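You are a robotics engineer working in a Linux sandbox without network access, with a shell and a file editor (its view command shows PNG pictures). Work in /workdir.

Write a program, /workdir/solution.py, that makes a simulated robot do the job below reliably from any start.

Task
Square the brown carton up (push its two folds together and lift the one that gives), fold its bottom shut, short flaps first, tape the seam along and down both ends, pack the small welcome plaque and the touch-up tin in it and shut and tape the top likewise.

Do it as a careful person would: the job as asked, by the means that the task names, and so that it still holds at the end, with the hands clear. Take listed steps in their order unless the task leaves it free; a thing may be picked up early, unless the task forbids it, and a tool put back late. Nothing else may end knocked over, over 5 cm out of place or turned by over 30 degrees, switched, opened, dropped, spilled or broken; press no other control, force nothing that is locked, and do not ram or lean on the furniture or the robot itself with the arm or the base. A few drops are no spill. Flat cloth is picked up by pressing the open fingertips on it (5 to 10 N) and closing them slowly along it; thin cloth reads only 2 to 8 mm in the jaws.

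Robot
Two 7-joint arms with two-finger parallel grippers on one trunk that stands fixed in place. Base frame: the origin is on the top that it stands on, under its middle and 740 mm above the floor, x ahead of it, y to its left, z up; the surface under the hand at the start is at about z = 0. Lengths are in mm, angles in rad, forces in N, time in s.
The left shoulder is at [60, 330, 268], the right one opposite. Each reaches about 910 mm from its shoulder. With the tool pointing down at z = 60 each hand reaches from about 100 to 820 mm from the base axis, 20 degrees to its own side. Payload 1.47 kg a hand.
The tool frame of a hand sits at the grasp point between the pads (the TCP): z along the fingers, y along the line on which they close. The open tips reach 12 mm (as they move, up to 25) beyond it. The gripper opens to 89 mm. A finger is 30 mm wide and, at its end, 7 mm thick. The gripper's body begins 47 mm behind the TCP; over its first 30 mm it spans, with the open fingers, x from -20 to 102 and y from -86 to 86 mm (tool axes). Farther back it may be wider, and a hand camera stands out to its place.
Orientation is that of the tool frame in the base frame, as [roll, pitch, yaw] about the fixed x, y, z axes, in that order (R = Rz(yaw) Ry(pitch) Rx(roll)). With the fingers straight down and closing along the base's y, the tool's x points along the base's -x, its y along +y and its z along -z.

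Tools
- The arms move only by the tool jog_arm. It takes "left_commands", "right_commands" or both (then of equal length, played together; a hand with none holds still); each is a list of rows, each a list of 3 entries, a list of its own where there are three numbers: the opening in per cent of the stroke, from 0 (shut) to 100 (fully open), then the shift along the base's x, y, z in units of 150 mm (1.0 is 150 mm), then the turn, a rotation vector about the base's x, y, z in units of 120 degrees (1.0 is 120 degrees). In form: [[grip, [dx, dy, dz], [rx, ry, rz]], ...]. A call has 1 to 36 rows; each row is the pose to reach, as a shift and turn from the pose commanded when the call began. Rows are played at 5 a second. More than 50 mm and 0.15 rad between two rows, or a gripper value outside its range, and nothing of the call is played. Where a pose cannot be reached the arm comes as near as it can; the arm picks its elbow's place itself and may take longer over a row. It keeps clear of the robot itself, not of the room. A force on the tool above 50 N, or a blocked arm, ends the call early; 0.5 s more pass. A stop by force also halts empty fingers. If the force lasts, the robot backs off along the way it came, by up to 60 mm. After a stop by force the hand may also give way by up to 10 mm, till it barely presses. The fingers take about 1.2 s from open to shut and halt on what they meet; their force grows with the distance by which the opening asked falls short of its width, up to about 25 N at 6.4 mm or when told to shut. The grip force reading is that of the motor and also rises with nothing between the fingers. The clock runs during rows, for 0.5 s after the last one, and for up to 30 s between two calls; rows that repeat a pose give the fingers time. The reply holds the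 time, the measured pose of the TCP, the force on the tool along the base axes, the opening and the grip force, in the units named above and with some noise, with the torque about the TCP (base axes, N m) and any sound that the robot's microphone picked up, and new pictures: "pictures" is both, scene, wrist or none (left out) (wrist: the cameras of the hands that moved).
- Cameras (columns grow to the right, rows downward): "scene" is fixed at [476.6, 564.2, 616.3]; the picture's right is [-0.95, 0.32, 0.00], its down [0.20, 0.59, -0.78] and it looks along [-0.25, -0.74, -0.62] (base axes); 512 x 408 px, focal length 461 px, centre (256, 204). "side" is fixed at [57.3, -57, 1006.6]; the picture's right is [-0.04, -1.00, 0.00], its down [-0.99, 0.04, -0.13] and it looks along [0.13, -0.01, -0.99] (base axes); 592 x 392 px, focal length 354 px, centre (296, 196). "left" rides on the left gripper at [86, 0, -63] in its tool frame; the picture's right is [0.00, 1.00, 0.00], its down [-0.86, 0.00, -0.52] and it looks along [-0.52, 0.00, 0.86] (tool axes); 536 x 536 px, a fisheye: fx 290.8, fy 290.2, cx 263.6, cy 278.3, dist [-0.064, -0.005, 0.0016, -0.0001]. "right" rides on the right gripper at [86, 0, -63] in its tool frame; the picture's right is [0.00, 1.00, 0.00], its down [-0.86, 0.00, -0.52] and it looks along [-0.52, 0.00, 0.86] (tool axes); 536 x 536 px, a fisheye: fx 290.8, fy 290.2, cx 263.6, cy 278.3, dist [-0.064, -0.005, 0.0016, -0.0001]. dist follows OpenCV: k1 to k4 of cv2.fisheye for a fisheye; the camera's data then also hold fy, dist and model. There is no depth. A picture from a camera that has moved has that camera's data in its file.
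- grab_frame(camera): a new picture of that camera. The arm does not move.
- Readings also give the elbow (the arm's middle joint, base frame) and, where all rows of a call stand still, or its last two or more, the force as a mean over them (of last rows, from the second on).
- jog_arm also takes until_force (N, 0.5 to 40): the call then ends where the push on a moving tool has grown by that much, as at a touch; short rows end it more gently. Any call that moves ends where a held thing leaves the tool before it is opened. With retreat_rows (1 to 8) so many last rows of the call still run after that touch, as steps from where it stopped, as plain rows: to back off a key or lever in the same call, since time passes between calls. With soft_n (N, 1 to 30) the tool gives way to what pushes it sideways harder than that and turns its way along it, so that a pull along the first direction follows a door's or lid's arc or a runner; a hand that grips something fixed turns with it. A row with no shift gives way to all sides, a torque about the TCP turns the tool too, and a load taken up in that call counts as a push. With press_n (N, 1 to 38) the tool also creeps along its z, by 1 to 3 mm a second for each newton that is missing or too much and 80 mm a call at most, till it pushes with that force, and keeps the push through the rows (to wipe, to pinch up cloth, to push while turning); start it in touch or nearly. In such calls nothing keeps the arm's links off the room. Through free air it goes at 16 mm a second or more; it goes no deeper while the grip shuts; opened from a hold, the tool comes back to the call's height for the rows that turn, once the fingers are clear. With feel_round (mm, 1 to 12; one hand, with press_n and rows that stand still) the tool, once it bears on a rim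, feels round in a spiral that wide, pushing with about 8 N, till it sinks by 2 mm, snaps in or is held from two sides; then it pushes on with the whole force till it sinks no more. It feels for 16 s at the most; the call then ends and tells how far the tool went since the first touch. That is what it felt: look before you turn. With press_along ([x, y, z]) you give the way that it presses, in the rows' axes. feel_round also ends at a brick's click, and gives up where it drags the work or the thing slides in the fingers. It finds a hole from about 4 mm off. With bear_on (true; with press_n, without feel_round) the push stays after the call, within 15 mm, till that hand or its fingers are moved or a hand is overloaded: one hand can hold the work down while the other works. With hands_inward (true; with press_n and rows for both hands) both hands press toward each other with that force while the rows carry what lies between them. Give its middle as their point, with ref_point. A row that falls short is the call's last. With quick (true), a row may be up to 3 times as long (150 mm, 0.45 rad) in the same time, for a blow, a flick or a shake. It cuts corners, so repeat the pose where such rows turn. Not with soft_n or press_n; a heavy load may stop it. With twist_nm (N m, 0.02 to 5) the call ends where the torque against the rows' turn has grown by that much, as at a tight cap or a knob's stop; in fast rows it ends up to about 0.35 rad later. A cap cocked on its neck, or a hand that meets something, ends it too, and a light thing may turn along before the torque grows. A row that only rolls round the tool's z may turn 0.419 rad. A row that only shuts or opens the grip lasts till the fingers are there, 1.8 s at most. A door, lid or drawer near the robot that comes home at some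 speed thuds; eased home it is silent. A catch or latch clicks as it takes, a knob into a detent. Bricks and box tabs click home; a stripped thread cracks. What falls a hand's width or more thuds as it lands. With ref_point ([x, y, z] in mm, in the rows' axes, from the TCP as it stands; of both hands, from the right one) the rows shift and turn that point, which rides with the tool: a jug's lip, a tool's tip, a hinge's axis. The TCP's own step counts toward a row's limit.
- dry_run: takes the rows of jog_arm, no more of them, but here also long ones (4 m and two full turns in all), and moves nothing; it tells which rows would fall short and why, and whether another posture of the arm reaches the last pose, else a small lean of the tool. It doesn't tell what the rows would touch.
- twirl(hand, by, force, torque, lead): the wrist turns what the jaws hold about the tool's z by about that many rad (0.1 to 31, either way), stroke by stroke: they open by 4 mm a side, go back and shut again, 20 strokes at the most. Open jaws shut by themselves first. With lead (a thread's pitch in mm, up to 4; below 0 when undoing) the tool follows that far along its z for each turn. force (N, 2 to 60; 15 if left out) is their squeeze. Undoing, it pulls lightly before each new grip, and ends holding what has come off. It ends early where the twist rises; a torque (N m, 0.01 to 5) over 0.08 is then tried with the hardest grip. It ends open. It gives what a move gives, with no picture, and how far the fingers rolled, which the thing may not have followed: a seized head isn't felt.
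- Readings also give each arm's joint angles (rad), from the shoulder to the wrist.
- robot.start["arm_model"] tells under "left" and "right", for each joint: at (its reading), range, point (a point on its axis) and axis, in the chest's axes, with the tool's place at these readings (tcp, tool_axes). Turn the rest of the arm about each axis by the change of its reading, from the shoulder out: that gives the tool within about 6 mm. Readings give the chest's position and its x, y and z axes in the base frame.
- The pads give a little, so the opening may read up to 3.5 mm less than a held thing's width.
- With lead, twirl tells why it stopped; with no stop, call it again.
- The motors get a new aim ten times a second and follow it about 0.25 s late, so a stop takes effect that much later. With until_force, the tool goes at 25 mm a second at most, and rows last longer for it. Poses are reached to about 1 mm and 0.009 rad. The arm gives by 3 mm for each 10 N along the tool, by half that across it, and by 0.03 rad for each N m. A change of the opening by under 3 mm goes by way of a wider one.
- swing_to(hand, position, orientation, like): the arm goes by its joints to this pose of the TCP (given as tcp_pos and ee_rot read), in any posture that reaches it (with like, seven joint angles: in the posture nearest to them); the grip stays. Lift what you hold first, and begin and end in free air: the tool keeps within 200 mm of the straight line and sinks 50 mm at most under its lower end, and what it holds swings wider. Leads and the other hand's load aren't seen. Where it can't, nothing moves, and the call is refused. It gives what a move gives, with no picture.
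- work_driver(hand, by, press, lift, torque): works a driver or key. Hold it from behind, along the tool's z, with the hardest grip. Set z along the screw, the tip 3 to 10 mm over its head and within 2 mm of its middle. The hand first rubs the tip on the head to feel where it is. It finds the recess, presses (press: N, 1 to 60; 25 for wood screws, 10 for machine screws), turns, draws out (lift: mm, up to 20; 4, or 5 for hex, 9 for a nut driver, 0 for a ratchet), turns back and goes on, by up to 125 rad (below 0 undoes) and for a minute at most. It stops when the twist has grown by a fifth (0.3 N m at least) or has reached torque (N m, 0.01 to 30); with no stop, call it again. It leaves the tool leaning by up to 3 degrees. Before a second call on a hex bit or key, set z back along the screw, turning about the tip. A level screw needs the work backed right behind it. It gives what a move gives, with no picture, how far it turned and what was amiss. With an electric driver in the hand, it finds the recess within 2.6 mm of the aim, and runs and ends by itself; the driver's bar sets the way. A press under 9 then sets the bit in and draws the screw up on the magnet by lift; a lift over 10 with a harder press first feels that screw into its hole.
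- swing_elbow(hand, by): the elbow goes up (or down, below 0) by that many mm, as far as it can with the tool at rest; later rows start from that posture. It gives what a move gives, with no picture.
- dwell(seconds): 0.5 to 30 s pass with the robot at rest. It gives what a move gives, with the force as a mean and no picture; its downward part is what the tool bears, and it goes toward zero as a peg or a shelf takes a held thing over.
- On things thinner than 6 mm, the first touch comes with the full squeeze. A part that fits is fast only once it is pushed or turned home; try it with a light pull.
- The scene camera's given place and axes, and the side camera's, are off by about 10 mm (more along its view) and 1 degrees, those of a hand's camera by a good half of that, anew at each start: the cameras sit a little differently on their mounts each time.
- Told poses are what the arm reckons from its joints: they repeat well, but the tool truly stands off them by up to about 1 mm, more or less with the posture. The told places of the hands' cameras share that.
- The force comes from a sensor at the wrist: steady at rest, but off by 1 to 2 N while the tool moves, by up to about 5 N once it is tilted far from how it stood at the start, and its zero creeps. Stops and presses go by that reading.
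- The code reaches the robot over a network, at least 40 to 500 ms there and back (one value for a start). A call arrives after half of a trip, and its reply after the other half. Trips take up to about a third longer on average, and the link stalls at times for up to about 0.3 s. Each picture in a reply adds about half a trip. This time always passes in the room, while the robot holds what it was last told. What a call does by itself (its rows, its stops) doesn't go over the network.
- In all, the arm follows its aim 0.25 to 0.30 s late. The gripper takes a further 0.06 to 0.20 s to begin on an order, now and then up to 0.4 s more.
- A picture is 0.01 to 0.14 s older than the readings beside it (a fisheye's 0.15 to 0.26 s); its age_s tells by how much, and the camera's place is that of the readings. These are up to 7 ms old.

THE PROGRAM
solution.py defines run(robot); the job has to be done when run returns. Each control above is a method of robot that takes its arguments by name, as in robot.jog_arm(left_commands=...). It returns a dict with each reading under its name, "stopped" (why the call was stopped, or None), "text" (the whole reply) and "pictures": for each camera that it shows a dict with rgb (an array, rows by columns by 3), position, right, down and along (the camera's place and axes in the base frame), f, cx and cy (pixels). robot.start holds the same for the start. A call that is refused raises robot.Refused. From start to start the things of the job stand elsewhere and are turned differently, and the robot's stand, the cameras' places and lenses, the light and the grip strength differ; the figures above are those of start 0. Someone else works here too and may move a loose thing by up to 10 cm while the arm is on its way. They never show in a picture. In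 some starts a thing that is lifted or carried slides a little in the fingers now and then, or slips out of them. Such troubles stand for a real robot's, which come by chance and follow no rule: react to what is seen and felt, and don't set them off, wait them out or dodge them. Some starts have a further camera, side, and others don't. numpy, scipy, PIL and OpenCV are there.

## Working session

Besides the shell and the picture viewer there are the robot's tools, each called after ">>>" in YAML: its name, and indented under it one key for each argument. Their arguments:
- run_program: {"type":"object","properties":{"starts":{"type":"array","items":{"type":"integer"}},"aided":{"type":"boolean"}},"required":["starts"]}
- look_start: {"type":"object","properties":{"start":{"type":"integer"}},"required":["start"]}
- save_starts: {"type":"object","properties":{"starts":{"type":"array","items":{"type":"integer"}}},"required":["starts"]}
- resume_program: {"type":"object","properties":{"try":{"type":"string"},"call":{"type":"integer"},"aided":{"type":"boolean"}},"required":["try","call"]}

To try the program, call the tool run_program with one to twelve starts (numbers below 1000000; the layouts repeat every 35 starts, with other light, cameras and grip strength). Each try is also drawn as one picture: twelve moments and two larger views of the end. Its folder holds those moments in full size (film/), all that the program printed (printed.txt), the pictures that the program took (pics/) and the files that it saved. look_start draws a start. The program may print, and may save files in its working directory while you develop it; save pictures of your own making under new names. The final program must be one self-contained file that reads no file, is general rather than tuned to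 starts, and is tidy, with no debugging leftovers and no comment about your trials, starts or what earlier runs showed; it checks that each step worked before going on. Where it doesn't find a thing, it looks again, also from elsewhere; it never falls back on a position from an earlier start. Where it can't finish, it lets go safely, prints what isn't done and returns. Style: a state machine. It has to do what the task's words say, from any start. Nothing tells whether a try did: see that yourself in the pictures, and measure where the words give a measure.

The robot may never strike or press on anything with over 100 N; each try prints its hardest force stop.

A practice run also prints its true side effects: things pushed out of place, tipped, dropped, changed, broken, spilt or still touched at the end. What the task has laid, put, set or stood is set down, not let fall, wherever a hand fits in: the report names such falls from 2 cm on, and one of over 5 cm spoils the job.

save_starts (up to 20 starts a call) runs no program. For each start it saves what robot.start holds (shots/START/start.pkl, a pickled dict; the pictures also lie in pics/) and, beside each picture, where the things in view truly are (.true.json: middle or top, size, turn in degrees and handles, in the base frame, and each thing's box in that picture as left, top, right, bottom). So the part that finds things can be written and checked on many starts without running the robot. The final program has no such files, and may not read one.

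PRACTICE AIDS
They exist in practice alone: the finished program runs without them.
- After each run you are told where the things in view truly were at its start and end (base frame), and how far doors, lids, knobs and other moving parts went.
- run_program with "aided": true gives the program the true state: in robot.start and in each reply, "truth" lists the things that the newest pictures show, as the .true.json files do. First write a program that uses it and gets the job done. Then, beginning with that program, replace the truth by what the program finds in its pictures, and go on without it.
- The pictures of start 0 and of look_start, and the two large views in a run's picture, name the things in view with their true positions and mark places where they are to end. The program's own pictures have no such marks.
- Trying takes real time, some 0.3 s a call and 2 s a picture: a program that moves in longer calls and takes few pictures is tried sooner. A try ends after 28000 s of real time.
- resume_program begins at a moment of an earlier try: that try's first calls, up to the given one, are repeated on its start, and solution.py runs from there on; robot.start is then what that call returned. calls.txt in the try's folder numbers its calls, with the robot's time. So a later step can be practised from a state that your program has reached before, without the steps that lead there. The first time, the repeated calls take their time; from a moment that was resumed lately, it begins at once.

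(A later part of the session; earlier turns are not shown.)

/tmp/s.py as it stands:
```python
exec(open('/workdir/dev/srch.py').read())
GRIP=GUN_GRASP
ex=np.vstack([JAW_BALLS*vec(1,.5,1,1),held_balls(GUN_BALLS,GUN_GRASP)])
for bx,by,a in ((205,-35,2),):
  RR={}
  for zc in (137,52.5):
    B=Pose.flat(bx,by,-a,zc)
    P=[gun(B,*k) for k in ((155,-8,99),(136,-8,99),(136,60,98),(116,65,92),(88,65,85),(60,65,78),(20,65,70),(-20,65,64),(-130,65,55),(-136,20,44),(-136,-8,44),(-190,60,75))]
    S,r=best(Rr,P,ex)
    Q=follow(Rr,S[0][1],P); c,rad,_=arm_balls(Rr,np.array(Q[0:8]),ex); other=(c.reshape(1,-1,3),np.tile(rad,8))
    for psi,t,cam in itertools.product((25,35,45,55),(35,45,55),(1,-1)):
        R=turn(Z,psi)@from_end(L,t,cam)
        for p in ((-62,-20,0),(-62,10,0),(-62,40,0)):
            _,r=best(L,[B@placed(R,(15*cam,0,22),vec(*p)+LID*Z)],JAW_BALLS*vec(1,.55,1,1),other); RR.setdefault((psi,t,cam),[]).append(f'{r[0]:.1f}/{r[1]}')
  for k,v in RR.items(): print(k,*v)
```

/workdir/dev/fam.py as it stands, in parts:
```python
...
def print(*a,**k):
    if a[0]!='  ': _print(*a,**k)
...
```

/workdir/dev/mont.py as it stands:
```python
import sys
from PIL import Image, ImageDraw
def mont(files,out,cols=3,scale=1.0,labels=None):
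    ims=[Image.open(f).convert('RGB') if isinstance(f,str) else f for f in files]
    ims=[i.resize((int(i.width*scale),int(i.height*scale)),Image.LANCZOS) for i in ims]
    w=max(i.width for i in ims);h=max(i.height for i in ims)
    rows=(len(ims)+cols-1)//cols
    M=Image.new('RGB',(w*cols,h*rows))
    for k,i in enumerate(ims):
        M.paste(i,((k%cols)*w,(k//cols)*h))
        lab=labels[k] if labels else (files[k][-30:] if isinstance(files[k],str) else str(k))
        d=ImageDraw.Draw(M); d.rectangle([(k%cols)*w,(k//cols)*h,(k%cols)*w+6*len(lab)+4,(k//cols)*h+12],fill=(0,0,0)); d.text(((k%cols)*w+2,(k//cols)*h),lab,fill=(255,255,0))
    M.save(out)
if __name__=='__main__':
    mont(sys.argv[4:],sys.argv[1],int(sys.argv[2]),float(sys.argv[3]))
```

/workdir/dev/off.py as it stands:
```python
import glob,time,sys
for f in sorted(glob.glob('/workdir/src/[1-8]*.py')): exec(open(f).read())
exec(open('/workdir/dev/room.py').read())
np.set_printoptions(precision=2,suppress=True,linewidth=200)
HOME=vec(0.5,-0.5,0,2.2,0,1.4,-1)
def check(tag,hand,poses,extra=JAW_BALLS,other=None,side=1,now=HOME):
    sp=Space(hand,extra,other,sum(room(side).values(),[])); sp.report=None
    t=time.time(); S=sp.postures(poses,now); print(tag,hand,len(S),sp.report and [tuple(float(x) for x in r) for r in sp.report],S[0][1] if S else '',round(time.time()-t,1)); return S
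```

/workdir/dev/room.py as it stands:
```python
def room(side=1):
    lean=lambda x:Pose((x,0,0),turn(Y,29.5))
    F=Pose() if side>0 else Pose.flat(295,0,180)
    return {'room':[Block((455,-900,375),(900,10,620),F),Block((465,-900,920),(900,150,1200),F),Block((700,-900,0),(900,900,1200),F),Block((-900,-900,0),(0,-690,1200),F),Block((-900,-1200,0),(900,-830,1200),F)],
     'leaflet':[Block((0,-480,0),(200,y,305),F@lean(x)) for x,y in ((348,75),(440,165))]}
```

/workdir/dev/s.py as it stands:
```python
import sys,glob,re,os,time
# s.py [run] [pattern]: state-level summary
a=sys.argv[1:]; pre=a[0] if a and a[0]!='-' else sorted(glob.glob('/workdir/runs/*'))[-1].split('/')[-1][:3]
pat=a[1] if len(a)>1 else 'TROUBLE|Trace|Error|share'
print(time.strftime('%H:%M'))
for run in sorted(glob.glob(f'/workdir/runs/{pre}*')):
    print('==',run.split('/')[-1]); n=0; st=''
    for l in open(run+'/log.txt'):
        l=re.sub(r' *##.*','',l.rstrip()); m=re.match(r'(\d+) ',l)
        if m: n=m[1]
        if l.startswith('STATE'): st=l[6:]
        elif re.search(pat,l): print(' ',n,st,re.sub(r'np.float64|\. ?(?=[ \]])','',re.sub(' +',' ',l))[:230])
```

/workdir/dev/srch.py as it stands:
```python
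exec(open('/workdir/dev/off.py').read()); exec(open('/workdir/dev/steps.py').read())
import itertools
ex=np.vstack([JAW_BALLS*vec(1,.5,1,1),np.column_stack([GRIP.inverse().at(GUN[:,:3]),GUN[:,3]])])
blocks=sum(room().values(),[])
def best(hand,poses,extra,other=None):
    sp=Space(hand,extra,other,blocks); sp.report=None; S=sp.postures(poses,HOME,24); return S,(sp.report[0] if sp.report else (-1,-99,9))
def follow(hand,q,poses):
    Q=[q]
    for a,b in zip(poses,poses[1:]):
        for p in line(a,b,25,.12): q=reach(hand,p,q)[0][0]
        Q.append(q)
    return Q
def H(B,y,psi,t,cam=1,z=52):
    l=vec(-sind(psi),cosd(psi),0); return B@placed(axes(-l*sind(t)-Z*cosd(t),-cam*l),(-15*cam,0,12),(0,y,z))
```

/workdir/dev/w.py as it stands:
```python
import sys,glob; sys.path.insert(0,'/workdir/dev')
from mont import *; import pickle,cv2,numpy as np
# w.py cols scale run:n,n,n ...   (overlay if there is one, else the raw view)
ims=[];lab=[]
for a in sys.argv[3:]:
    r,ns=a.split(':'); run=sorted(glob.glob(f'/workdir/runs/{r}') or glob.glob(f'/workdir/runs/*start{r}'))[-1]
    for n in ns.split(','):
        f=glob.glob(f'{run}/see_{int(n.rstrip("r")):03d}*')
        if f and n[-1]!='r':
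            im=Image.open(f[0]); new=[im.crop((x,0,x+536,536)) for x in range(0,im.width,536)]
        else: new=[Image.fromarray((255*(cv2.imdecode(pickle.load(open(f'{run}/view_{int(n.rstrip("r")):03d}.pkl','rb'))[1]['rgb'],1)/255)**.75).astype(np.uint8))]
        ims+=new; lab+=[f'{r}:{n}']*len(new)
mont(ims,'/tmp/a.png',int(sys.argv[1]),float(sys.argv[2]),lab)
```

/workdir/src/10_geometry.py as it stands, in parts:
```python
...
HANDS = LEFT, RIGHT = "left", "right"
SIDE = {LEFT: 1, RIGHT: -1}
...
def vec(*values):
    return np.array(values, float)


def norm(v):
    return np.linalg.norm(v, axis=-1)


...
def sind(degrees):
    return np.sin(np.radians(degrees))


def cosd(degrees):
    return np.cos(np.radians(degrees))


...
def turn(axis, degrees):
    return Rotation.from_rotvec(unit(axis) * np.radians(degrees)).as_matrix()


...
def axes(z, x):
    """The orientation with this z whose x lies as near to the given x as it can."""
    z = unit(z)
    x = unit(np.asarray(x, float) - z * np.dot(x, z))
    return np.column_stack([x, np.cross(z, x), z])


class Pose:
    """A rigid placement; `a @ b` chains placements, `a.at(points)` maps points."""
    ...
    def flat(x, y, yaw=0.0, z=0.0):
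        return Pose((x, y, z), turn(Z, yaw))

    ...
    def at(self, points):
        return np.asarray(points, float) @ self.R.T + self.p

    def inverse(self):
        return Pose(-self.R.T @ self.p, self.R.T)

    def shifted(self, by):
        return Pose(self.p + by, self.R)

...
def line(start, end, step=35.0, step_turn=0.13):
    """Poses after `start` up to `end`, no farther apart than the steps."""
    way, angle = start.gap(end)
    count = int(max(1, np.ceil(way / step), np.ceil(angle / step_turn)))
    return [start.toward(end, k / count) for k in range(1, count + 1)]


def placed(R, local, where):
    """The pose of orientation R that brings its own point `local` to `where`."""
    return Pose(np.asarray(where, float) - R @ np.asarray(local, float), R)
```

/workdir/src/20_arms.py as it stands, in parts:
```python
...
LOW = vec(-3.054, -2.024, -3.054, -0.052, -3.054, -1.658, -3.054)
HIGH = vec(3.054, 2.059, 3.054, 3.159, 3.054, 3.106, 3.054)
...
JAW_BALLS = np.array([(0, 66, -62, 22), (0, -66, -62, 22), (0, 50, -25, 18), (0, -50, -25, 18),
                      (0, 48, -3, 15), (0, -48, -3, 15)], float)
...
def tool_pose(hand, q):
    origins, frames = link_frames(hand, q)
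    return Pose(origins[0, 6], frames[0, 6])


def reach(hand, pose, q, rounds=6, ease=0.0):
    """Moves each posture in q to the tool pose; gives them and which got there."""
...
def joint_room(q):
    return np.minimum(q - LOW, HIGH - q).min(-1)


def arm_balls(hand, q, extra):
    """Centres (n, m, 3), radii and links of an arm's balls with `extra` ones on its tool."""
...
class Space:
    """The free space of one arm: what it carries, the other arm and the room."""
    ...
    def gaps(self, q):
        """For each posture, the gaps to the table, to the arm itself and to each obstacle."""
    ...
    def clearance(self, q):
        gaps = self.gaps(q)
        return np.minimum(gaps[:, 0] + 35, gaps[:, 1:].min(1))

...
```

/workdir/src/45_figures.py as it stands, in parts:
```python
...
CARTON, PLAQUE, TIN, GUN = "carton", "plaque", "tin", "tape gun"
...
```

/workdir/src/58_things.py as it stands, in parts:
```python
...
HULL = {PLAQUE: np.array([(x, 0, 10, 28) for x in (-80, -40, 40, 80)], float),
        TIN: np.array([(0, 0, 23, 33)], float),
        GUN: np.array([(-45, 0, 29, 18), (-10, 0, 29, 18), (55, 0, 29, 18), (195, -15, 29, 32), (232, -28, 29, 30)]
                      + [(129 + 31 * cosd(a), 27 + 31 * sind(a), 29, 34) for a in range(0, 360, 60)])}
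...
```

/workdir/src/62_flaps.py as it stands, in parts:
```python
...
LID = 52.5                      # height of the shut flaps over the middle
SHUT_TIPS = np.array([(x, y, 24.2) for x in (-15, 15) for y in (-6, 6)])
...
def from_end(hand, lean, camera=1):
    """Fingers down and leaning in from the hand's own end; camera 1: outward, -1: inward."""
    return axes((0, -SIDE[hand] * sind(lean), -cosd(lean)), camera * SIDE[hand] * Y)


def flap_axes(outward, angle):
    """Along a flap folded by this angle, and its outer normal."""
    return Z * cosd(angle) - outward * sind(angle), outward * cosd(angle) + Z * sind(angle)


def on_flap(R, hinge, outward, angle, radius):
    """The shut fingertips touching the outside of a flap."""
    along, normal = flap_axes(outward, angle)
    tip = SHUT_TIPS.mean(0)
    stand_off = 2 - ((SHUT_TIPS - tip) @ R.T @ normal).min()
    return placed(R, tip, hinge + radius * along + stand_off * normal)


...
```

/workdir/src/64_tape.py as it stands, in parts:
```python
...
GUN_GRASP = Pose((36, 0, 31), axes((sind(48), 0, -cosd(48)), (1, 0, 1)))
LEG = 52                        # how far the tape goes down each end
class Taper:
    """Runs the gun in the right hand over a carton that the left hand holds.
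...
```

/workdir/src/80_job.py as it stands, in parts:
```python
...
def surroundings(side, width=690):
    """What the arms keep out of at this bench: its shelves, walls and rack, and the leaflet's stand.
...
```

View /workdir/runs/048_start30/film.png

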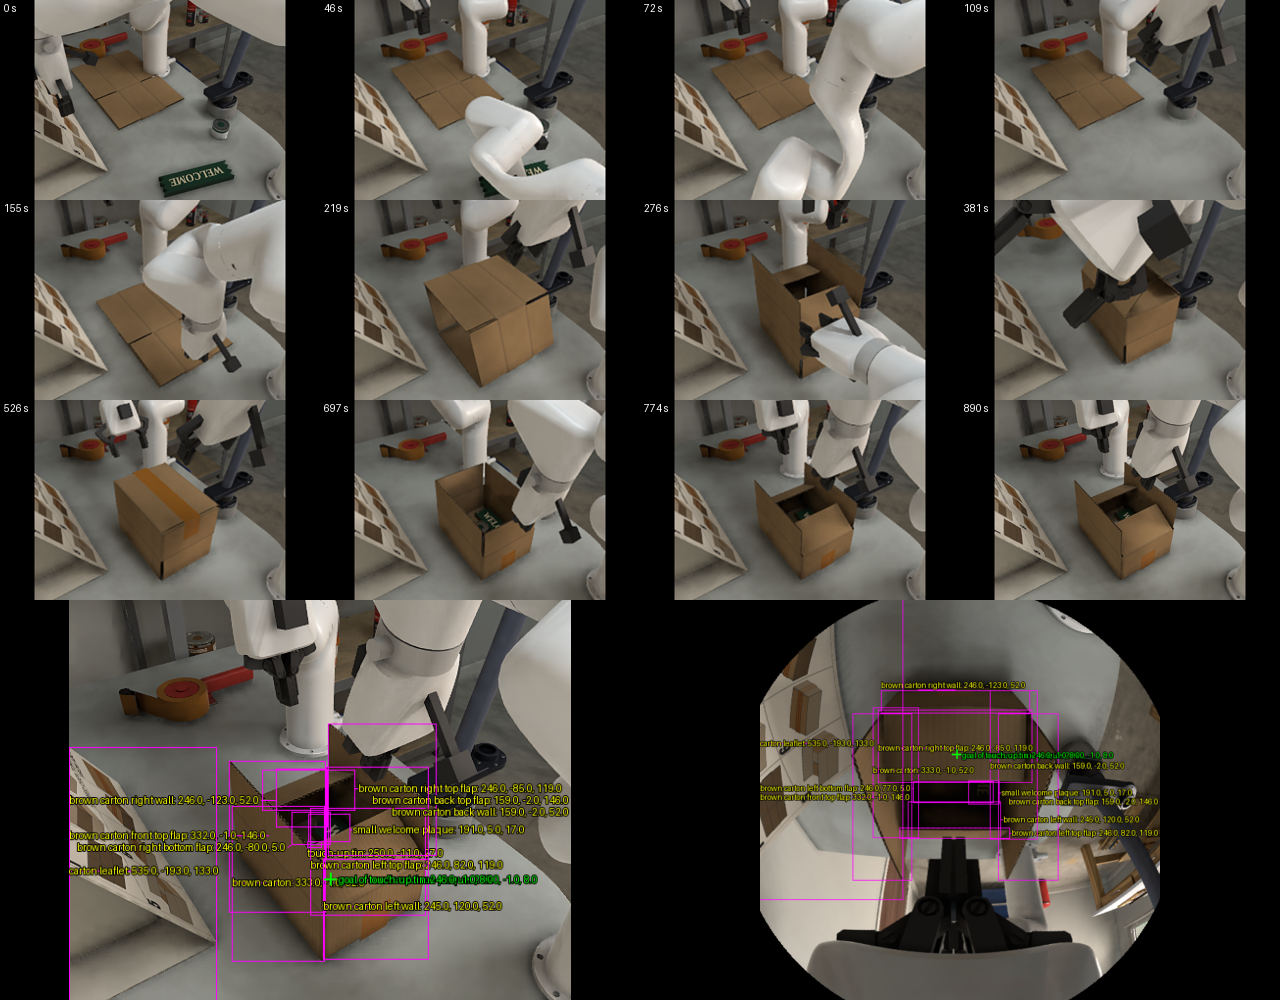

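```bash
cd /workdir && export OMP_NUM_THREADS=1 && cat > dev/np.py <<'EOF'
exec(open('/workdir/dev/off.py').read())
def best(hand,poses,extra=JAW_BALLS,blocks=(),side=1,other=None,detail=False):
    sp=Space(hand,extra,other,surroundings(side)+list(blocks)); random=np.random.default_rng(0)
    q=vec(0,-.3,0,2.2,0,1.5,0)+random.uniform(-1,1,(100,7))*vec(2,1.4,1.5,.4,1.4,.9,2.6)
    q,there=reach(hand,poses[0],np.clip(q,LOW,HIGH),rounds=35,ease=0.15); first=q=q[there&(q[:,5]>.2)&(abs(q[:,2])<1.8)&(abs(q[:,4])<1.9)]
    if not len(q): return 'none'
    room,clear,haste=joint_room(q),sp.clearance(q),np.zeros(len(q)); Q=[q]
    for a,b in zip(poses,poses[1:]):
        for p in line(a,b,25,.12):
            m,there=reach(hand,p,q); haste=np.maximum(haste,np.abs(m-q).max(1)); q=m
            room=np.where(there,np.minimum(room,joint_room(q)),-1); clear=np.minimum(clear,sp.clearance(q))
        Q.append(q)
    merit=4*np.minimum(room,.45)+np.minimum(clear,45)/20-3*np.maximum(haste-.2,0)-.1*norm(first[:,[2,4]]); k=merit.argmax()
    return f'{room[k]:.2f}/{clear[k]:.0f}/{haste[k]:.2f} {first[k].round(1)}'+(' rooms '+str(np.array([joint_room(q[k]) for q in Q]))+' end '+str(Q[-1][k].round(1)) if detail else '')
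EOF
cat > /tmp/t.py <<'EOF'
exec(open('/workdir/dev/np.py').read())
for z in (137,52.5):
    box=Pose.flat(245,0,0,z)
    for cam in (1,-1):
      for tilt in (60,40,20,10,0,-10,-20):
        def pinching(angle, y=103):
            along, _ = flap_axes(X, angle)
            return box @ Pose(vec(87, y, 50.5) + 64 * along, axes(-Y * cosd(tilt) - along * sind(tilt), cam*along))
        print(z,cam,tilt,best(LEFT,[pinching(0,175),pinching(0),pinching(62),pinching(62,175)],detail=True))
EOF
python3 /tmp/t.py
```

```text
137 1 60 -1.00/16/0.43 [ 1.3 -1.2 -0.9  2.7 -0.5  1.1 -0.7] rooms [0.5  0.52 0.   0.  ] end [ 0.1 -1.4 -0.4  3.2 -2.4 -0.4  0.5]
137 1 40 -1.00/28/0.34 [ 1.2 -1.4 -1.1  2.8 -0.5  1.  -0.9] rooms [0.38 0.36 0.   0.  ] end [ 0.3 -0.4 -1.3  3.2 -1.9 -0.9 -1.1]
137 1 20 -1.00/5/0.35 [ 0.3 -0.6 -0.6  2.8  1.   1.3 -2.2] rooms [0.38 0.35 0.   0.  ] end [ 0.  -1.2 -0.8  3.2  0.8  1.1 -3.1]
137 1 10 -1.00/23/0.21 [ 1.  -1.4 -1.4  2.9  0.1  0.8 -1.6] rooms [0.28 0.22 0.   0.  ] end [ 0.5 -1.5 -1.8  3.2 -0.3  0.9 -2.6]
137 1 0 0.08/36/0.15 [ 1.  -1.7 -1.7  2.9 -0.2  0.8 -1.5] rooms [0.28 0.22 0.08 0.15] end [ 0.7 -1.8 -2.   3.  -0.5  1.  -2.5]
137 1 -10 0.21/64/0.12 [ 1.1 -1.7 -1.8  2.9 -0.   0.8 -1.7] rooms [0.3  0.23 0.21 0.27] end [ 0.9 -1.8 -1.9  2.9 -0.4  1.1 -2.6]
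137 1 -20 0.20/57/0.11 [-2.1  1.7  1.2  2.8  0.1  0.8 -1.9] rooms [0.33 0.25 0.2  0.24] end [-2.1  1.8  1.2  2.7 -0.3  1.2 -2.6]
137 -1 60 -1.00/-62/0.44 [-0.  -0.7  0.2  2.6  0.7  1.2  1.4] rooms [0.52 0.56 0.   0.  ] end [ 1.4 -1.2  0.6  3.2  2.2 -0.6  0.6]
137 -1 40 -1.00/-1/0.46 [ 0.6 -0.8 -0.5  2.8  0.6  1.   1.4] rooms [0.39 0.39 0.   0.  ] end [ 1.2 -2.  -0.7  3.2  2.  -0.7 -0.7]
137 -1 20 -1.00/7/0.42 [ 0.3 -0.5 -0.5  2.8  1.   1.3  0.9] rooms [0.38 0.35 0.   0.  ] end [-0.  -1.1 -0.6  3.2  0.9  1.2 -0.1]
137 -1 10 0.02/-1/0.16 [ 0.1 -0.4 -0.4  2.8  1.1  1.5  0.7] rooms [0.39 0.35 0.02 0.08] end [-0.  -0.5 -0.5  3.1  1.1  1.5 -0.5]
137 -1 0 0.18/34/0.12 [-0.5 -0.2  0.1  2.7  1.3  1.8  0.5] rooms [0.41 0.35 0.18 0.25] end [-0.6 -0.2  0.1  2.9  1.2  1.8 -0.7]
137 -1 -10 0.33/72/0.12 [-0.5  0.   0.1  2.7  1.3  1.9  0.4] rooms [0.44 0.37 0.33 0.39] end [-0.5  0.   0.1  2.8  1.1  1.8 -0.8]
137 -1 -20 0.41/69/0.12 [-0.4  0.2  0.   2.7  1.3  2.   0.3] rooms [0.47 0.41 0.47 0.53] end [-0.4  0.2  0.   2.6  1.   1.9 -0.8]
52.5 1 60 -1.00/-9/0.65 [ 1.3 -1.2 -1.2  2.8 -0.7  0.9 -0.7] rooms [0.35 0.39 0.   0.  ] end [-0.  -1.3 -1.5  3.2 -3.1 -0.4  0.5]
52.5 1 40 -1.00/-27/0.24 [ 1.2 -1.7 -1.5  2.8 -0.9  1.  -0.8] rooms [0.32 0.33 0.   0.13] end [ 0.9 -1.2 -2.3  3.  -2.9 -0.1 -0.6]
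52.5 1 20 0.05/-29/0.50 [ 1.1 -1.5 -1.7  2.9 -0.6  0.8 -1.3] rooms [0.29 0.25 0.07 0.29] end [ 1.7 -1.  -2.7  2.9 -2.1 -0.7 -1.4]
52.5 1 10 0.08/-3/0.19 [-2.1  1.5  1.3  2.9 -0.4  0.8 -1.5] rooms [0.3  0.25 0.08 0.12] end [-2.5  1.5  0.8  3.  -0.7  0.8 -2.7]
52.5 1 0 0.20/25/0.13 [-2.1  1.6  1.2  2.8 -0.3  0.8 -1.7] rooms [0.34 0.28 0.2  0.26] end [-2.3  1.6  0.9  2.9 -0.6  1.  -2.7]
52.5 1 -10 0.26/40/0.10 [-2.   1.7  1.1  2.8 -0.2  0.8 -1.9] rooms [0.4  0.32 0.26 0.28] end [-2.2  1.7  0.9  2.8 -0.5  1.1 -2.8]
52.5 1 -20 0.16/21/0.09 [-2.   1.7  1.   2.7 -0.1  0.9 -2. ] rooms [0.34 0.22 0.16 0.24] end [-2.   1.8  1.   2.6 -0.4  1.2 -2.8]
52.5 -1 60 -1.00/-32/0.36 [ 0.4 -0.6 -0.2  2.8  0.6  0.8  1.4] rooms [0.33 0.39 0.   0.  ] end [ 1.6  1.1 -0.7  3.2  0.3 -1.7  2.8]
52.5 -1 40 -1.00/-2/1.23 [ 0.7 -0.6 -0.7  2.9  0.7  0.8  1.1] rooms [0.29 0.31 0.   0.  ] end [ 0.7 -1.8 -1.6  3.2  1.7 -0.6 -1.3]
52.5 -1 20 0.00/-29/0.20 [ 0.6 -0.3 -0.8  2.8  1.1  1.2  0.6] rooms [0.35 0.34 0.01 0.03] end [ 0.5 -0.3 -1.   3.1  1.3  1.2 -0.9]
52.5 -1 10 0.14/3/0.15 [-0.3 -0.   0.   2.8  1.2  1.5  0.4] rooms [0.41 0.37 0.14 0.2 ] end [-0.4  0.  -0.   3.   1.3  1.5 -1. ]
52.5 -1 0 0.29/41/0.13 [ 0.3  0.2 -0.7  2.7  1.3  1.8  0.2] rooms [0.47 0.41 0.29 0.36] end [ 0.3  0.3 -0.7  2.8  1.2  1.8 -1. ]
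52.5 -1 -10 0.45/47/0.13 [ 0.5  0.5 -0.8  2.6  1.4  2.2  0.1] rooms [0.55 0.47 0.45 0.52] end [ 0.5  0.6 -0.8  2.6  1.2  2.1 -1.2]
52.5 -1 -20 0.54/47/0.11 [-0.6  0.6  0.2  2.6  1.2  1.8  0.1] rooms [0.59 0.54 0.57 0.61] end [-0.6  0.5  0.3  2.5  0.9  1.7 -0.9]
```

```bash
cd /workdir && export OMP_NUM_THREADS=1 && cat > /tmp/t.py <<'EOF'
exec(open('/workdir/dev/np.py').read())
flat=Pose.flat(212,22)
edge = vec(13, 44.4, 12)
for ly,lx in ((10,26),(18,26),(25,26),(18,36)):
    def stop(lean, height, y=120):
        pose = placed(turn(Y, ly) @ from_end(LEFT, lean), (-15, 0, 24.2), (lx, y, 0))
        return flat@pose.shifted((height - pose.at(SHUT_TIPS)[:, 2].min()) * Z)
    print('stop',ly,lx,best(LEFT,[stop(4,80,134),stop(4,8,134),stop(4,1),stop(20,1),stop(37,1),stop(37,30,200),stop(37,60,290)],detail=True))
for ly in (14,22):
    def lifter(y, z): return flat@placed(turn(X, 20) @ turn(Y, ly) @ axes(-Z, X), edge, (30, y, z))
    def leaning(angle, lift=0): return lifter(-122 - 170 * cosd(angle), 170 * sind(angle) + np.interp(angle, (100, 140), (5, 8)) + lift)
    print('lift',ly,best(RIGHT,[lifter(-306,80),lifter(-306,12),lifter(-270,80),lifter(-240,125),leaning(70),leaning(100),leaning(140)],detail=True))
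for z in (137,52.5):
  for ly in (0,15,25,35):
   for lean in (33,25):
    def hands(hand,pose, gap, lift=0): return pose @ placed(turn(Y,ly)@from_end(hand, lean), (-15, 0, 12), (0, SIDE[hand] * (124 + gap), 25 + lift))
    box,goal=Pose.flat(245,0,0,z),Pose.flat(205,-35,-2,z)
    print('slide',z,ly,lean,*[best(h,[hands(h,box,35,70),hands(h,box,25),hands(h,goal,0),hands(h,goal,35,70)]) for h in HANDS])
for z in (137,52.5):
  box=Pose.flat(245,0,0,z)
  for ly in (0,10,20):
    def pushing(hand, angle):
        R = turn(Y,ly)@from_end(hand, np.interp(angle, (100, 160), (15, 0)))
        return box @ on_flap(R, vec(0, 122 * SIDE[hand], 46.5), SIDE[hand] * Y, angle, 58)
    print('short',z,ly,best(LEFT,[pushing(LEFT,-25).shifted(50*Z)]+[pushing(LEFT,a) for a in (-25,60,140)],detail=True))
  box=Pose.flat(205,-35,-2,z)
  for yaw in (0,-15,-30):
   for lean in (40,30):
    p=box @ placed(turn(Z,yaw)@from_end(LEFT, lean, -1), (-15, 0, 12), (0, 88, LID)); print('hold1',z,yaw,lean,best(LEFT,[p.shifted(90*Z),p]))
  p=box @ placed(turn(Z, 44) @ from_end(LEFT, 47), (15, 0, 24.2), (-66, 35, LID)); print('hold2',z,best(LEFT,[p.shifted(90*Z),p],detail=True))
EOF
python3 /tmp/t.py
```

```text
stop 10 26 0.09/30/0.18 [ 1.5 -0.9 -1.1  2.9 -0.7  1.1  2.7] rooms [0.3  0.25 0.27 0.16 0.11 0.12 0.29] end [ 0.6 -1.2 -1.4  2.9 -0.7  1.3  1.7]
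stop 18 26 0.21/35/0.15 [-0.2 -0.5  0.8  2.8  0.6  1.2  1.6] rooms [0.4  0.33 0.35 0.27 0.23 0.22 0.35] end [-0.8 -0.3  0.2  2.8  0.5  1.2  0.8]
stop 25 26 0.27/29/0.14 [ 0.4 -0.3  0.1  2.7  0.3  1.1  1.9] rooms [0.46 0.42 0.44 0.34 0.3  0.29 0.41] end [-0.1 -0.2 -0.4  2.7  0.3  1.2  1. ]
stop 18 36 0.23/35/0.15 [ 0.2 -0.4  0.3  2.8  0.4  1.   1.8] rooms [0.4  0.35 0.37 0.29 0.25 0.24 0.37] end [-0.3 -0.2 -0.2  2.8  0.4  1.2  0.9]
lift 14 0.15/33/0.13 [-0.5 -0.8  0.6  3.   0.7  1.3 -0.5] rooms [0.21 0.15 0.22 0.31 0.45 0.61 0.78] end [-0.5 -0.7  1.4  2.4  1.2  1.2  0.1]
lift 22 0.27/19/0.13 [-0.8 -0.7  0.8  2.8  0.7  1.4 -0.6] rooms [0.33 0.27 0.34 0.43 0.55 0.7  0.87] end [-0.7 -0.7  1.5  2.3  1.3  1.5  0.1]
slide 137 0 33 0.03/50/0.11 [ 0.3 -1.1 -0.1  2.9  0.5  1.2  1.7] 0.00/-25/0.20 [-0.5 -1.2  0.4  2.9  0.9  1.7  1.2]
slide 137 0 25 0.15/46/0.08 [-0.1 -1.1  0.3  2.8  0.7  1.4  1.5] 0.01/19/0.21 [ 0.2 -1.1  0.1  2.9  0.5  1.3  1.7]
slide 137 15 33 0.24/50/0.08 [-0.3 -0.9  0.3  2.7  0.8  1.6  1.4] 0.06/46/0.16 [ 0.7 -1.  -0.5  2.8  0.2  1.2  2. ]
slide 137 15 25 0.33/49/0.07 [-0.4 -0.9  0.5  2.7  0.7  1.7  1.4] 0.15/46/0.15 [ 0.4 -0.8 -0.2  2.7  0.4  1.3  1.8]
slide 137 25 33 0.34/46/0.08 [-0.5 -0.7  0.5  2.6  0.8  1.7  1.4] 0.19/45/0.14 [ 0.3 -0.7 -0.2  2.7  0.5  1.4  1.7]
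slide 137 25 25 0.44/46/0.07 [-0.7 -0.8  0.6  2.6  0.8  1.8  1.4] 0.27/47/0.13 [ 0.1 -0.6  0.1  2.6  0.5  1.5  1.7]
slide 137 35 33 0.44/45/0.08 [-0.8 -0.6  0.7  2.6  0.8  1.9  1.4] 0.30/45/0.11 [ 0.1 -0.5 -0.   2.6  0.6  1.6  1.7]
slide 137 35 25 0.46/108/0.07 [ 0.4 -0.5 -0.2  2.5  0.5  1.6  1.8] 0.37/33/0.11 [-0.2 -0.5  0.3  2.5  0.6  1.7  1.6]
slide 52.5 0 33 -1.00/55/0.21 [ 0.7 -1.2 -0.7  3.2 -0.1  0.9  2. ] -1.00/-5/0.79 [-0.2 -1.1  0.4  3.1  1.   1.3  1.2]
slide 52.5 0 25 0.02/54/0.17 [ 1.1 -1.4 -1.   3.1 -0.7  1.1  2.5] -1.00/28/0.51 [ 0.9 -1.2 -0.7  3.1 -0.3  0.9  2.2]
slide 52.5 15 33 0.13/44/0.11 [ 0.1 -0.7  0.   2.9  0.7  1.2  1.4] 0.01/20/0.16 [-0.  -0.7  0.2  2.9  0.8  1.2  1.4]
slide 52.5 15 25 0.21/47/0.11 [-0.1 -0.7  0.3  2.9  0.7  1.3  1.4] 0.01/38/0.15 [ 0.5 -0.7 -0.2  2.9  0.4  1.1  1.7]
slide 52.5 25 33 0.26/46/0.11 [-0.4 -0.6  0.5  2.8  0.8  1.4  1.3] 0.10/41/0.12 [ 0.4 -0.5 -0.2  2.8  0.6  1.2  1.6]
slide 52.5 25 25 0.33/46/0.11 [-0.5 -0.6  0.6  2.7  0.8  1.5  1.4] 0.15/45/0.11 [ 0.3 -0.5 -0.1  2.8  0.5  1.2  1.6]
slide 52.5 35 33 0.37/49/0.13 [-0.7 -0.4  0.7  2.7  0.8  1.5  1.3] 0.24/35/0.09 [-0.2 -0.3  0.3  2.7  0.7  1.4  1.4]
slide 52.5 35 25 0.45/47/0.13 [-0.9 -0.6  1.   2.6  0.8  1.7  1.3] 0.29/34/0.10 [-0.2 -0.3  0.4  2.7  0.6  1.4  1.5]
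short 137 0 0.45/64/0.10 [-0.2 -1.1  0.4  2.6  0.6  1.6  1.6] rooms [0.6  0.45 0.54 0.51] end [-0.2 -1.   1.   2.6  0.9  1.3  1.8]
short 137 10 0.50/107/0.07 [ 0.6 -0.8 -0.1  2.5  0.2  1.5  2.1] rooms [0.64 0.5  0.58 0.55] end [ 0.7 -0.4  0.1  2.6  0.3  1.   2.2]
short 137 20 0.61/90/0.07 [ 0.5 -0.7 -0.1  2.4  0.3  1.6  2. ] rooms [0.74 0.61 0.68 0.67] end [ 0.6 -0.3  0.1  2.5  0.3  1.2  2.1]
hold1 137 0 40 0.19/49/0.07 [ 0.3 -1.1  0.3  2.8  1.   1.2 -1.3]
hold1 137 0 30 0.33/45/0.06 [-0.2 -1.2  0.6  2.6  1.1  1.6 -1.5]
hold1 137 -15 40 0.33/45/0.06 [-0.3 -1.1  0.6  2.6  1.2  1.8 -1.8]
hold1 137 -15 30 0.43/54/0.06 [-0.6 -1.3  0.7  2.5  1.2  2.  -1.9]
hold1 137 -30 40 0.45/78/0.05 [-0.3 -0.9  0.6  2.5  1.1  1.8 -2.1]
hold1 137 -30 30 0.45/108/0.06 [ 0.2 -0.8  0.4  2.5  0.8  1.5 -1.8]
hold2 137 0.17/6/0.07 [ 2.  -1.1 -0.3  2.8 -1.1  1.1 -1.8] rooms [0.35 0.17] end [ 2.  -1.  -0.4  3.  -1.3  0.9 -1.5]
short 52.5 0 0.23/48/0.13 [-0.1 -1.1  0.4  2.8  0.7  1.4  1.6] rooms [0.35 0.23 0.36 0.39] end [-0.1 -0.7  1.2  2.8  0.9  0.8  1.8]
short 52.5 10 0.37/59/0.13 [-0.3 -1.   0.6  2.7  0.7  1.6  1.5] rooms [0.47 0.37 0.48 0.51] end [-0.4 -0.7  1.3  2.6  1.   1.1  1.7]
short 52.5 20 0.45/49/0.11 [-0.  -0.6  0.3  2.6  0.5  1.5  1.7] rooms [0.55 0.45 0.55 0.57] end [ 0.  -0.1  0.7  2.6  0.5  0.9  2. ]
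hold1 52.5 0 40 0.11/74/0.15 [ 1.7 -1.5 -1.1  3.  -1.   0.8 -0.1]
hold1 52.5 0 30 0.19/82/0.11 [ 1.9 -1.4 -1.   2.9 -1.   1.   0.1]
hold1 52.5 -15 40 0.21/48/0.10 [ 0.4 -0.8  0.3  2.9  1.   1.1 -1.8]
hold1 52.5 -15 30 0.26/46/0.09 [ 0.3 -0.8  0.5  2.8  1.   1.2 -1.7]
hold1 52.5 -30 40 0.34/46/0.08 [-0.1 -0.8  0.6  2.7  1.1  1.5 -2.1]
hold1 52.5 -30 30 0.36/47/0.08 [-0.  -0.8  0.7  2.7  1.   1.4 -2. ]
hold2 52.5 0.12/6/0.17 [ 1.8 -1.  -0.3  3.  -1.2  0.8 -1.6] rooms [0.17 0.13] end [ 1.8 -0.6 -0.3  3.  -1.7  0.6 -1.1]
```

```bash
cd /workdir && export OMP_NUM_THREADS=1 && cat > /tmp/t.py <<'EOF'
exec(open('/workdir/dev/np.py').read())
load=np.column_stack([GUN_GRASP.inverse().at(HULL[GUN][:, :3]), HULL[GUN][:, 3]]); extraR=np.vstack([JAW_BALLS*vec(1,.5,1,1),load])
def sweep(z,spots):
    box=Pose.flat(205,-35,-2,z); T=Taper(None,box,GUN_GRASP); poses=[T.pose(s) for s in spots]
    q,_=reach(RIGHT,poses[0],vec(.6,-.5,-.3,2.1,.6,2,.4),35,.15); C=[]
    for a,b in zip(poses,poses[1:]):
        for p in line(a,b,25,.12): q,_=reach(RIGHT,p,q); c,r,l=arm_balls(RIGHT,q,extraR); C.append(np.column_stack([c[0],r])[l>=4])
    C=np.vstack(C); return box,(C[None,:,:3],C[:,3])
foot=LID-LEG
S=[(-40, LID, 90, 64, -50), (60, LID, 90, 75, -30), (150, LID, 90, 80, -20),(124, 25, 0, 99, -22), (124, foot, 0, 99, -14),(104, LID, 90, 89, 8),(50, LID, 90, 76, 10),(-30, LID, 90, 62, 10),(-100, LID, 90, 52, 9),(-124, 42, 180, 42, 6.5),(-124, 15, 180, 42, 6.5)]
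W=[sweep(z,S) for z in (137,52.5)]
rnd=np.random.default_rng(0); Q=vec(0,-.8,0,2.6,0,1.3,0)+rnd.uniform(-1,1,(24,7))*vec(1.5,.8,1.2,.2,1.2,.6,2.6); out=[]
for y in (35,60,0):
 for yaw in (0,15,30,44):
  for lean in (15,25,35,47):
   for roll in (0,45,90,135,180):
    res=[]
    for box,other in W:
        R=turn(Z,yaw)@from_end(LEFT,lean)@turn(Z,-roll); tip=SHUT_TIPS[(SHUT_TIPS@R.T)[:,2].argmin()]
        p=box@placed(R,tip,(-68,y,LID)); q,ok=reach(LEFT,p,Q,25,.15); q=q[ok&(q[:,5]>.2)&(abs(q[:,2])<1.8)&(abs(q[:,4])<1.9)]
        if not len(q): res.append((-1,0,0,0,None)); break
        g=Space(LEFT,JAW_BALLS*vec(1,.3,1,1),other,[]).gaps(q); m=np.minimum(np.minimum(joint_room(q)*120,g[:,1:-1].min(1)),g[:,-1]+15); k=m.argmax()
        res.append((m[k],joint_room(q[k]),g[k,1:-1].min(),g[k,-1],q[k]))
        if m[k]<12: break
    out.append((min(r[0] for r in res),y,yaw,lean,roll,res))
for o in sorted(out,key=lambda o:-o[0])[:14]: print(o[1:5],[f'{r[1]:.2f} {r[2]:.0f} {r[3]:.0f} {r[4].round(1)}' for r in o[5]])
EOF
time python3 /tmp/t.py
```

```text
(35, 44, 35, 0) ['0.21 23 7 [ 1.4 -0.9  0.1  2.9 -0.5  0.6 -2.2]', '0.18 23 6 [ 1.6 -0.6 -0.3  3.  -1.2  0.4 -1.6]']
(35, 44, 47, 0) ['0.14 20 17 [ 1.7 -1.  -0.2  3.  -1.2  0.7 -1.6]', '0.13 20 17 [ 1.2 -0.6  0.3  3.  -1.6  0.3 -1.1]']
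(35, 44, 47, 135) ['0.16 15 22 [ 1.7 -0.9 -0.1  3.  -1.1  0.7  0.8]', '0.15 15 22 [ 1.4 -0.6  0.1  3.  -1.6  0.4  1.3]']
(35, 44, 35, 135) ['0.32 15 11 [ 0.4 -1.5  1.1  2.8  1.2  1.1 -0.9]', '0.21 15 11 [ 1.7 -0.6 -0.4  2.9 -1.3  0.5  0.9]']
(60, 44, 35, 135) ['0.22 32 10 [ 1.9 -1.  -0.3  2.9 -0.9  0.9  0.5]', '0.12 32 10 [ 1.7 -0.7 -0.4  3.  -1.3  0.6  0.8]']
(60, 44, 25, 135) ['0.28 33 -2 [ 1.2 -0.9  0.3  2.9 -0.1  0.7 -0.2]', '0.13 33 -2 [ 1.2 -0.6  0.3  3.  -0.2  0.4 -0. ]']
(35, 44, 25, 135) ['0.36 20 -2 [ 0.9 -0.8  0.6  2.8  0.3  0.7 -0.5]', '0.21 20 -2 [ 1.  -0.6  0.6  3.   0.1  0.3 -0.2]']
(0, 44, 35, 90) ['0.26 13 9 [ 1.3 -0.7  0.2  2.9 -0.5  0.5 -0.6]', '0.23 13 4 [ 1.1 -0.4  0.2  2.9 -1.1  0.2 -0. ]']
(0, 44, 35, 0) ['0.14 12 7 [ 0.3 -1.6  1.1  2.8  1.3  1.1  2.9]', '0.30 12 7 [ 1.5 -0.4 -0.1  2.9 -1.2  0.4 -1.5]']
(0, 44, 25, 90) ['0.46 13 -3 [ 0.3 -1.2  1.   2.7  1.   1.  -1.7]']
(35, 44, 35, 180) ['0.29 12 -1 [ 0.6 -1.3  1.   2.9  1.   0.8 -0. ]']
(35, 44, 25, 90) ['0.33 12 -3 [ 0.6 -1.1  0.8  2.8  0.7  0.9 -1.6]']
(0, 15, 35, 135) ['0.25 38 -4 [ 1.1 -0.8  0.4  2.9  0.6  0.4 -1.2]']
(0, 44, 25, 0) ['0.42 15 -4 [ 1.1 -0.6  0.3  2.7 -0.1  0.6 -2.5]']
real	0m12.273s
user	0m11.111s
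sys	0m0.973s
```

```bash
cd /workdir && export OMP_NUM_THREADS=1 && grep -E "^(40|41|42|5[0-9]) " runs/048_start1/log.txt | cut -c1-250 | sed 's/W=.* y-[0-9]*//' ; cat > /tmp/t.py <<'EOF'
exec(open('/workdir/dev/off.py').read())
import pickle
for r in pickle.load(open('/tmp/rows.pkl','rb')):
    if '048_start1/' in r[0] and r[2]=='41':
        q=r[5]; print(tool_pose(LEFT,q).R); print(Space(LEFT,JAW_BALLS,None,[]).gaps(q))
EOF
python3 /tmp/t.py; python3 dev/w.py 2 0.8 1:39
```

```text
40 jog_a 86.7 L[117,174,103] F[-0.6,0.7,-0.1] w76   ## [2.539, -0.979, -1.262, 2.707, 2.461, -1.014, -1.227] [-0.08, -0.08, 0.03]
41 jog_a 89.3 L[118,175,67] F[-0.7,1.1,1.9] w76   !! stopped in row 2 (left hand): touch ## [2.606, -0.946, -1.408, 2.737, 2.36, -0.915, -1.21] [-0.05, -0.16, 0.04]
42 jog_a 91.4 L[117,174,166] F[-0.8,0.9,-0.1] w76   ## [2.482, -1.009, -1.054, 2.623, 2.615, -1.18, -1.232] [-0.11, -0.09, 0.03]
50 dwell 106.2 L[130,229,148] F[-0.9,0.5,-0.5] w76 R[330,-200,330] F[0.2,0.4,-0.3] w89   ## [2.543, -0.97, -1.14, 2.7, 2.559, -1.307, -1.927] [0.845, -0.639, -0.281, 2.288, -0.166, 1.48, -2.508] [-0.03, -0.12, -0.01] [-0.
51 grab_frame left 
52 jog_a 107.9 L[130,230,103] F[-0.9,0.7,-0.5] w76   ## [2.604, -0.937, -1.306, 2.751, 2.442, -1.183, -1.913] [-0.07, -0.11, 0.01]
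53 jog_a 110.8 L[130,230,48] F[-1.0,0.7,-0.4] w76   ## [2.74, -0.904, -1.55, 2.784, 2.272, -1.026, -1.859] [-0.06, -0.12, 0.0]
54 jog_a 113.1 L[130,230,48] F[-1.0,0.6,-0.3] w51   ## [2.74, -0.904, -1.548, 2.784, 2.272, -1.026, -1.857] [-0.06, -0.1, 0.0]
55 jog_a 115.2 L[130,230,149] F[-0.8,0.5,-1.5] w51   ## [2.531, -0.967, -1.131, 2.704, 2.564, -1.306, -1.934] [-0.04, -0.08, -0.01]
56 swing 118.8 L[410,282,148] F[0.1,0.2,-0.1] w51   ## [1.927, -0.937, -1.503, 2.115, 2.423, -1.059, -0.827] [0.04, 0.01, -0.03]
57 jog_a 120.2 L[410,282,93] F[0.0,0.2,-0.1] w51   ## [1.972, -0.974, -1.625, 2.175, 2.327, -0.949, -0.803] [0.03, -0.01, -0.01]
58 jog_a 123.6 L[410,282,48] F[-0.4,0.6,1.4] w51   !! stopped in row 13 (left hand): touch ## [2.021, -1.009, -1.733, 2.201, 2.238, -0.864, -0.773] [0.01, -0.05, 0.01]
59 jog_a 125.2 L[410,282,48] F[-0.3,0.2,0.9] w71   ## [2.021, -1.009, -1.733, 2.201, 2.238, -0.864, -0.773] [0.03, -0.06, 0.0]
[[ 0.94 -0.01 -0.34]
 [-0.   -1.    0.01]
 [-0.34 -0.01 -0.94]]
[[ 41.78  25.9   95.83 110.85 353.41  83.93 350.82]]
```

View /tmp/a.png

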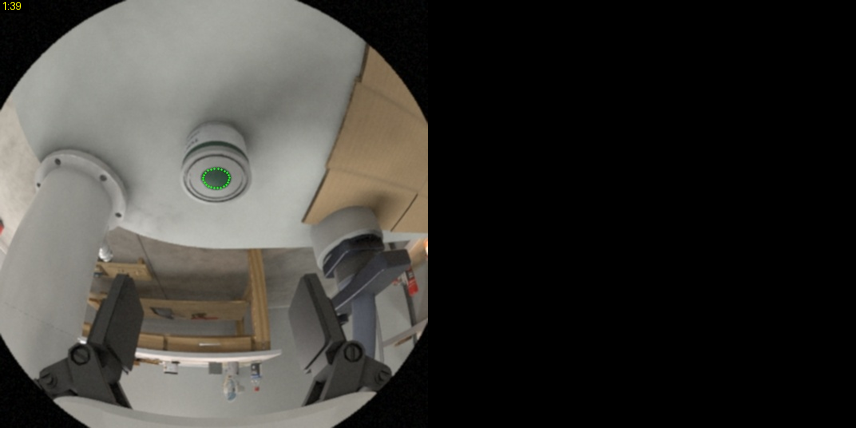

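```bash
cd /workdir && grep -E "^SEE" runs/048_start1/log.txt | head -12; python3 dev/s.py 048 'SEE cart'
```

```text
SEE carton [138. -57.  -4.] match 0.96/530 6 err [0.4 0.9] -0.1
SEE tape gun [  65. -596.   20.] match 0.96/94 6 err [2.1 2.2] 0.1
SEE plaque [291. 178. 119.] match 0.94/300 6 err [-1.2  0.6] -0.1
SEE tin [110. 174.  -0.] match 0.96/76 6 err [-0.1  0. ] 0.0
SEE carton [138. -57.  -4.] match 0.98/529 6 err [0.4 0.9] -0.0
SEE tape gun [  65. -596.   20.] match 0.96/93 6 err [2.  1.8] -0.0
SEE plaque [291. 178. 119.] match 0.94/300 6 err [-1.3  0.8] -0.2
SEE tin [110. 174.  -0.] match 0.96/76 6 err [-0.3  0.1] 0.0
SEE plaque [291. 179. 119.] match 0.90/119 1 err [-1.3  1.6] -0.2
SEE tin [109. 174.  -0.] match 1.00/24 1 err [-0.7 -0.5] 0.0
SEE tin [125. 234.  -0.] match 0.88/24 1 err [ 0.8 -0.4] 0.0
SEE tin [125. 234.  -0.] match 0.92/24 1 err [0.8 0.3] 0.0
19:31
== 048_start1
  16 survey SEE carton [138 -57 -4] match 0.96/530 6 err [0.4 0.9] -0.1
  16 survey SEE carton [138 -57 -4] match 0.98/529 6 err [0.4 0.9] -0.0
  67 centre_carton SEE carton [138 -57 -4] match 0.97/172 2 err [0.3 0.7] -0.1
  82 centre_carton SEE carton [138 -57 -4] match 0.98/172 2 err [0.5 0.7] -0.1
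  110 centre_carton SEE carton [208 19 -1] match 1.00/268 2 err [0.2 0.3] 0.0
== 048_start26
  17 survey SEE carton [162 -37 -17] match 0.97/561 6 err [ 0.5 -1.2] 0.1
  17 survey SEE carton [162 -37 -17] match 0.97/563 6 err [ 0.8 -1] -0.0
  66 centre_carton SEE carton [162 -37 -17] match 0.98/186 2 err [ 0.5 -1.4] -0.2
  89 centre_carton SEE carton [209 18 -3] match 0.97/269 2 err [ 0.6 -2] -0.0
  103 centre_carton SEE carton [211 21 -3] match 0.96/269 2 err [ 0.5 -1.6] 0.1
  117 centre_carton SEE carton [212 21 -3] match 0.97/269 2 err [ 0.9 -1.8] -0.1
  135 centre_carton SEE carton [212 21 -3] match 0.96/270 2 err [ 0.5 -1.7] -0.1
  149 centre_carton SEE carton [212 21 -2] match 0.96/270 2 err [ 0.6 -1.6] 0.0
  163 centre_carton SEE carton [212 21 -2] match 0.96/270 2 err [ 0.5 -1.8] 0.0
  177 centre_carton SEE carton [212 22 -2] match 0.96/269 2 err [ 0.8 -1.6] -0.1
== 048_start30
  17 survey SEE carton [ 210 -229 1] match 0.93/517 6 err [ 0.2 -0.4] -0.2
  17 survey SEE carton [ 210 -229 2] match 0.93/517 6 err [ 0.4 -0.6] -0.1
  57 centre_carton SEE carton [ 210 -230 1] match 0.97/145 2 err [ 0.2 -0.9] -0.2
  77 centre_carton SEE carton [213 17 0] match 0.91/266 2 err [ 0.1 -1.5] 0.0
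== 048_start8
  17 survey SEE carton [ 191 -121 5] match 1.00/613 6 err [0.3 1.5] -0.3
  17 survey SEE carton [ 191 -121 5] match 1.00/613 6 err [0.4 1.5] -0.3
  57 centre_carton SEE carton [ 190 -121 5] match 1.00/176 2 err [-1.1 1.4] -0.5
  81 centre_carton SEE carton [213 16 2] match 0.97/262 2 err [-0.5 0.6] -0.1
```

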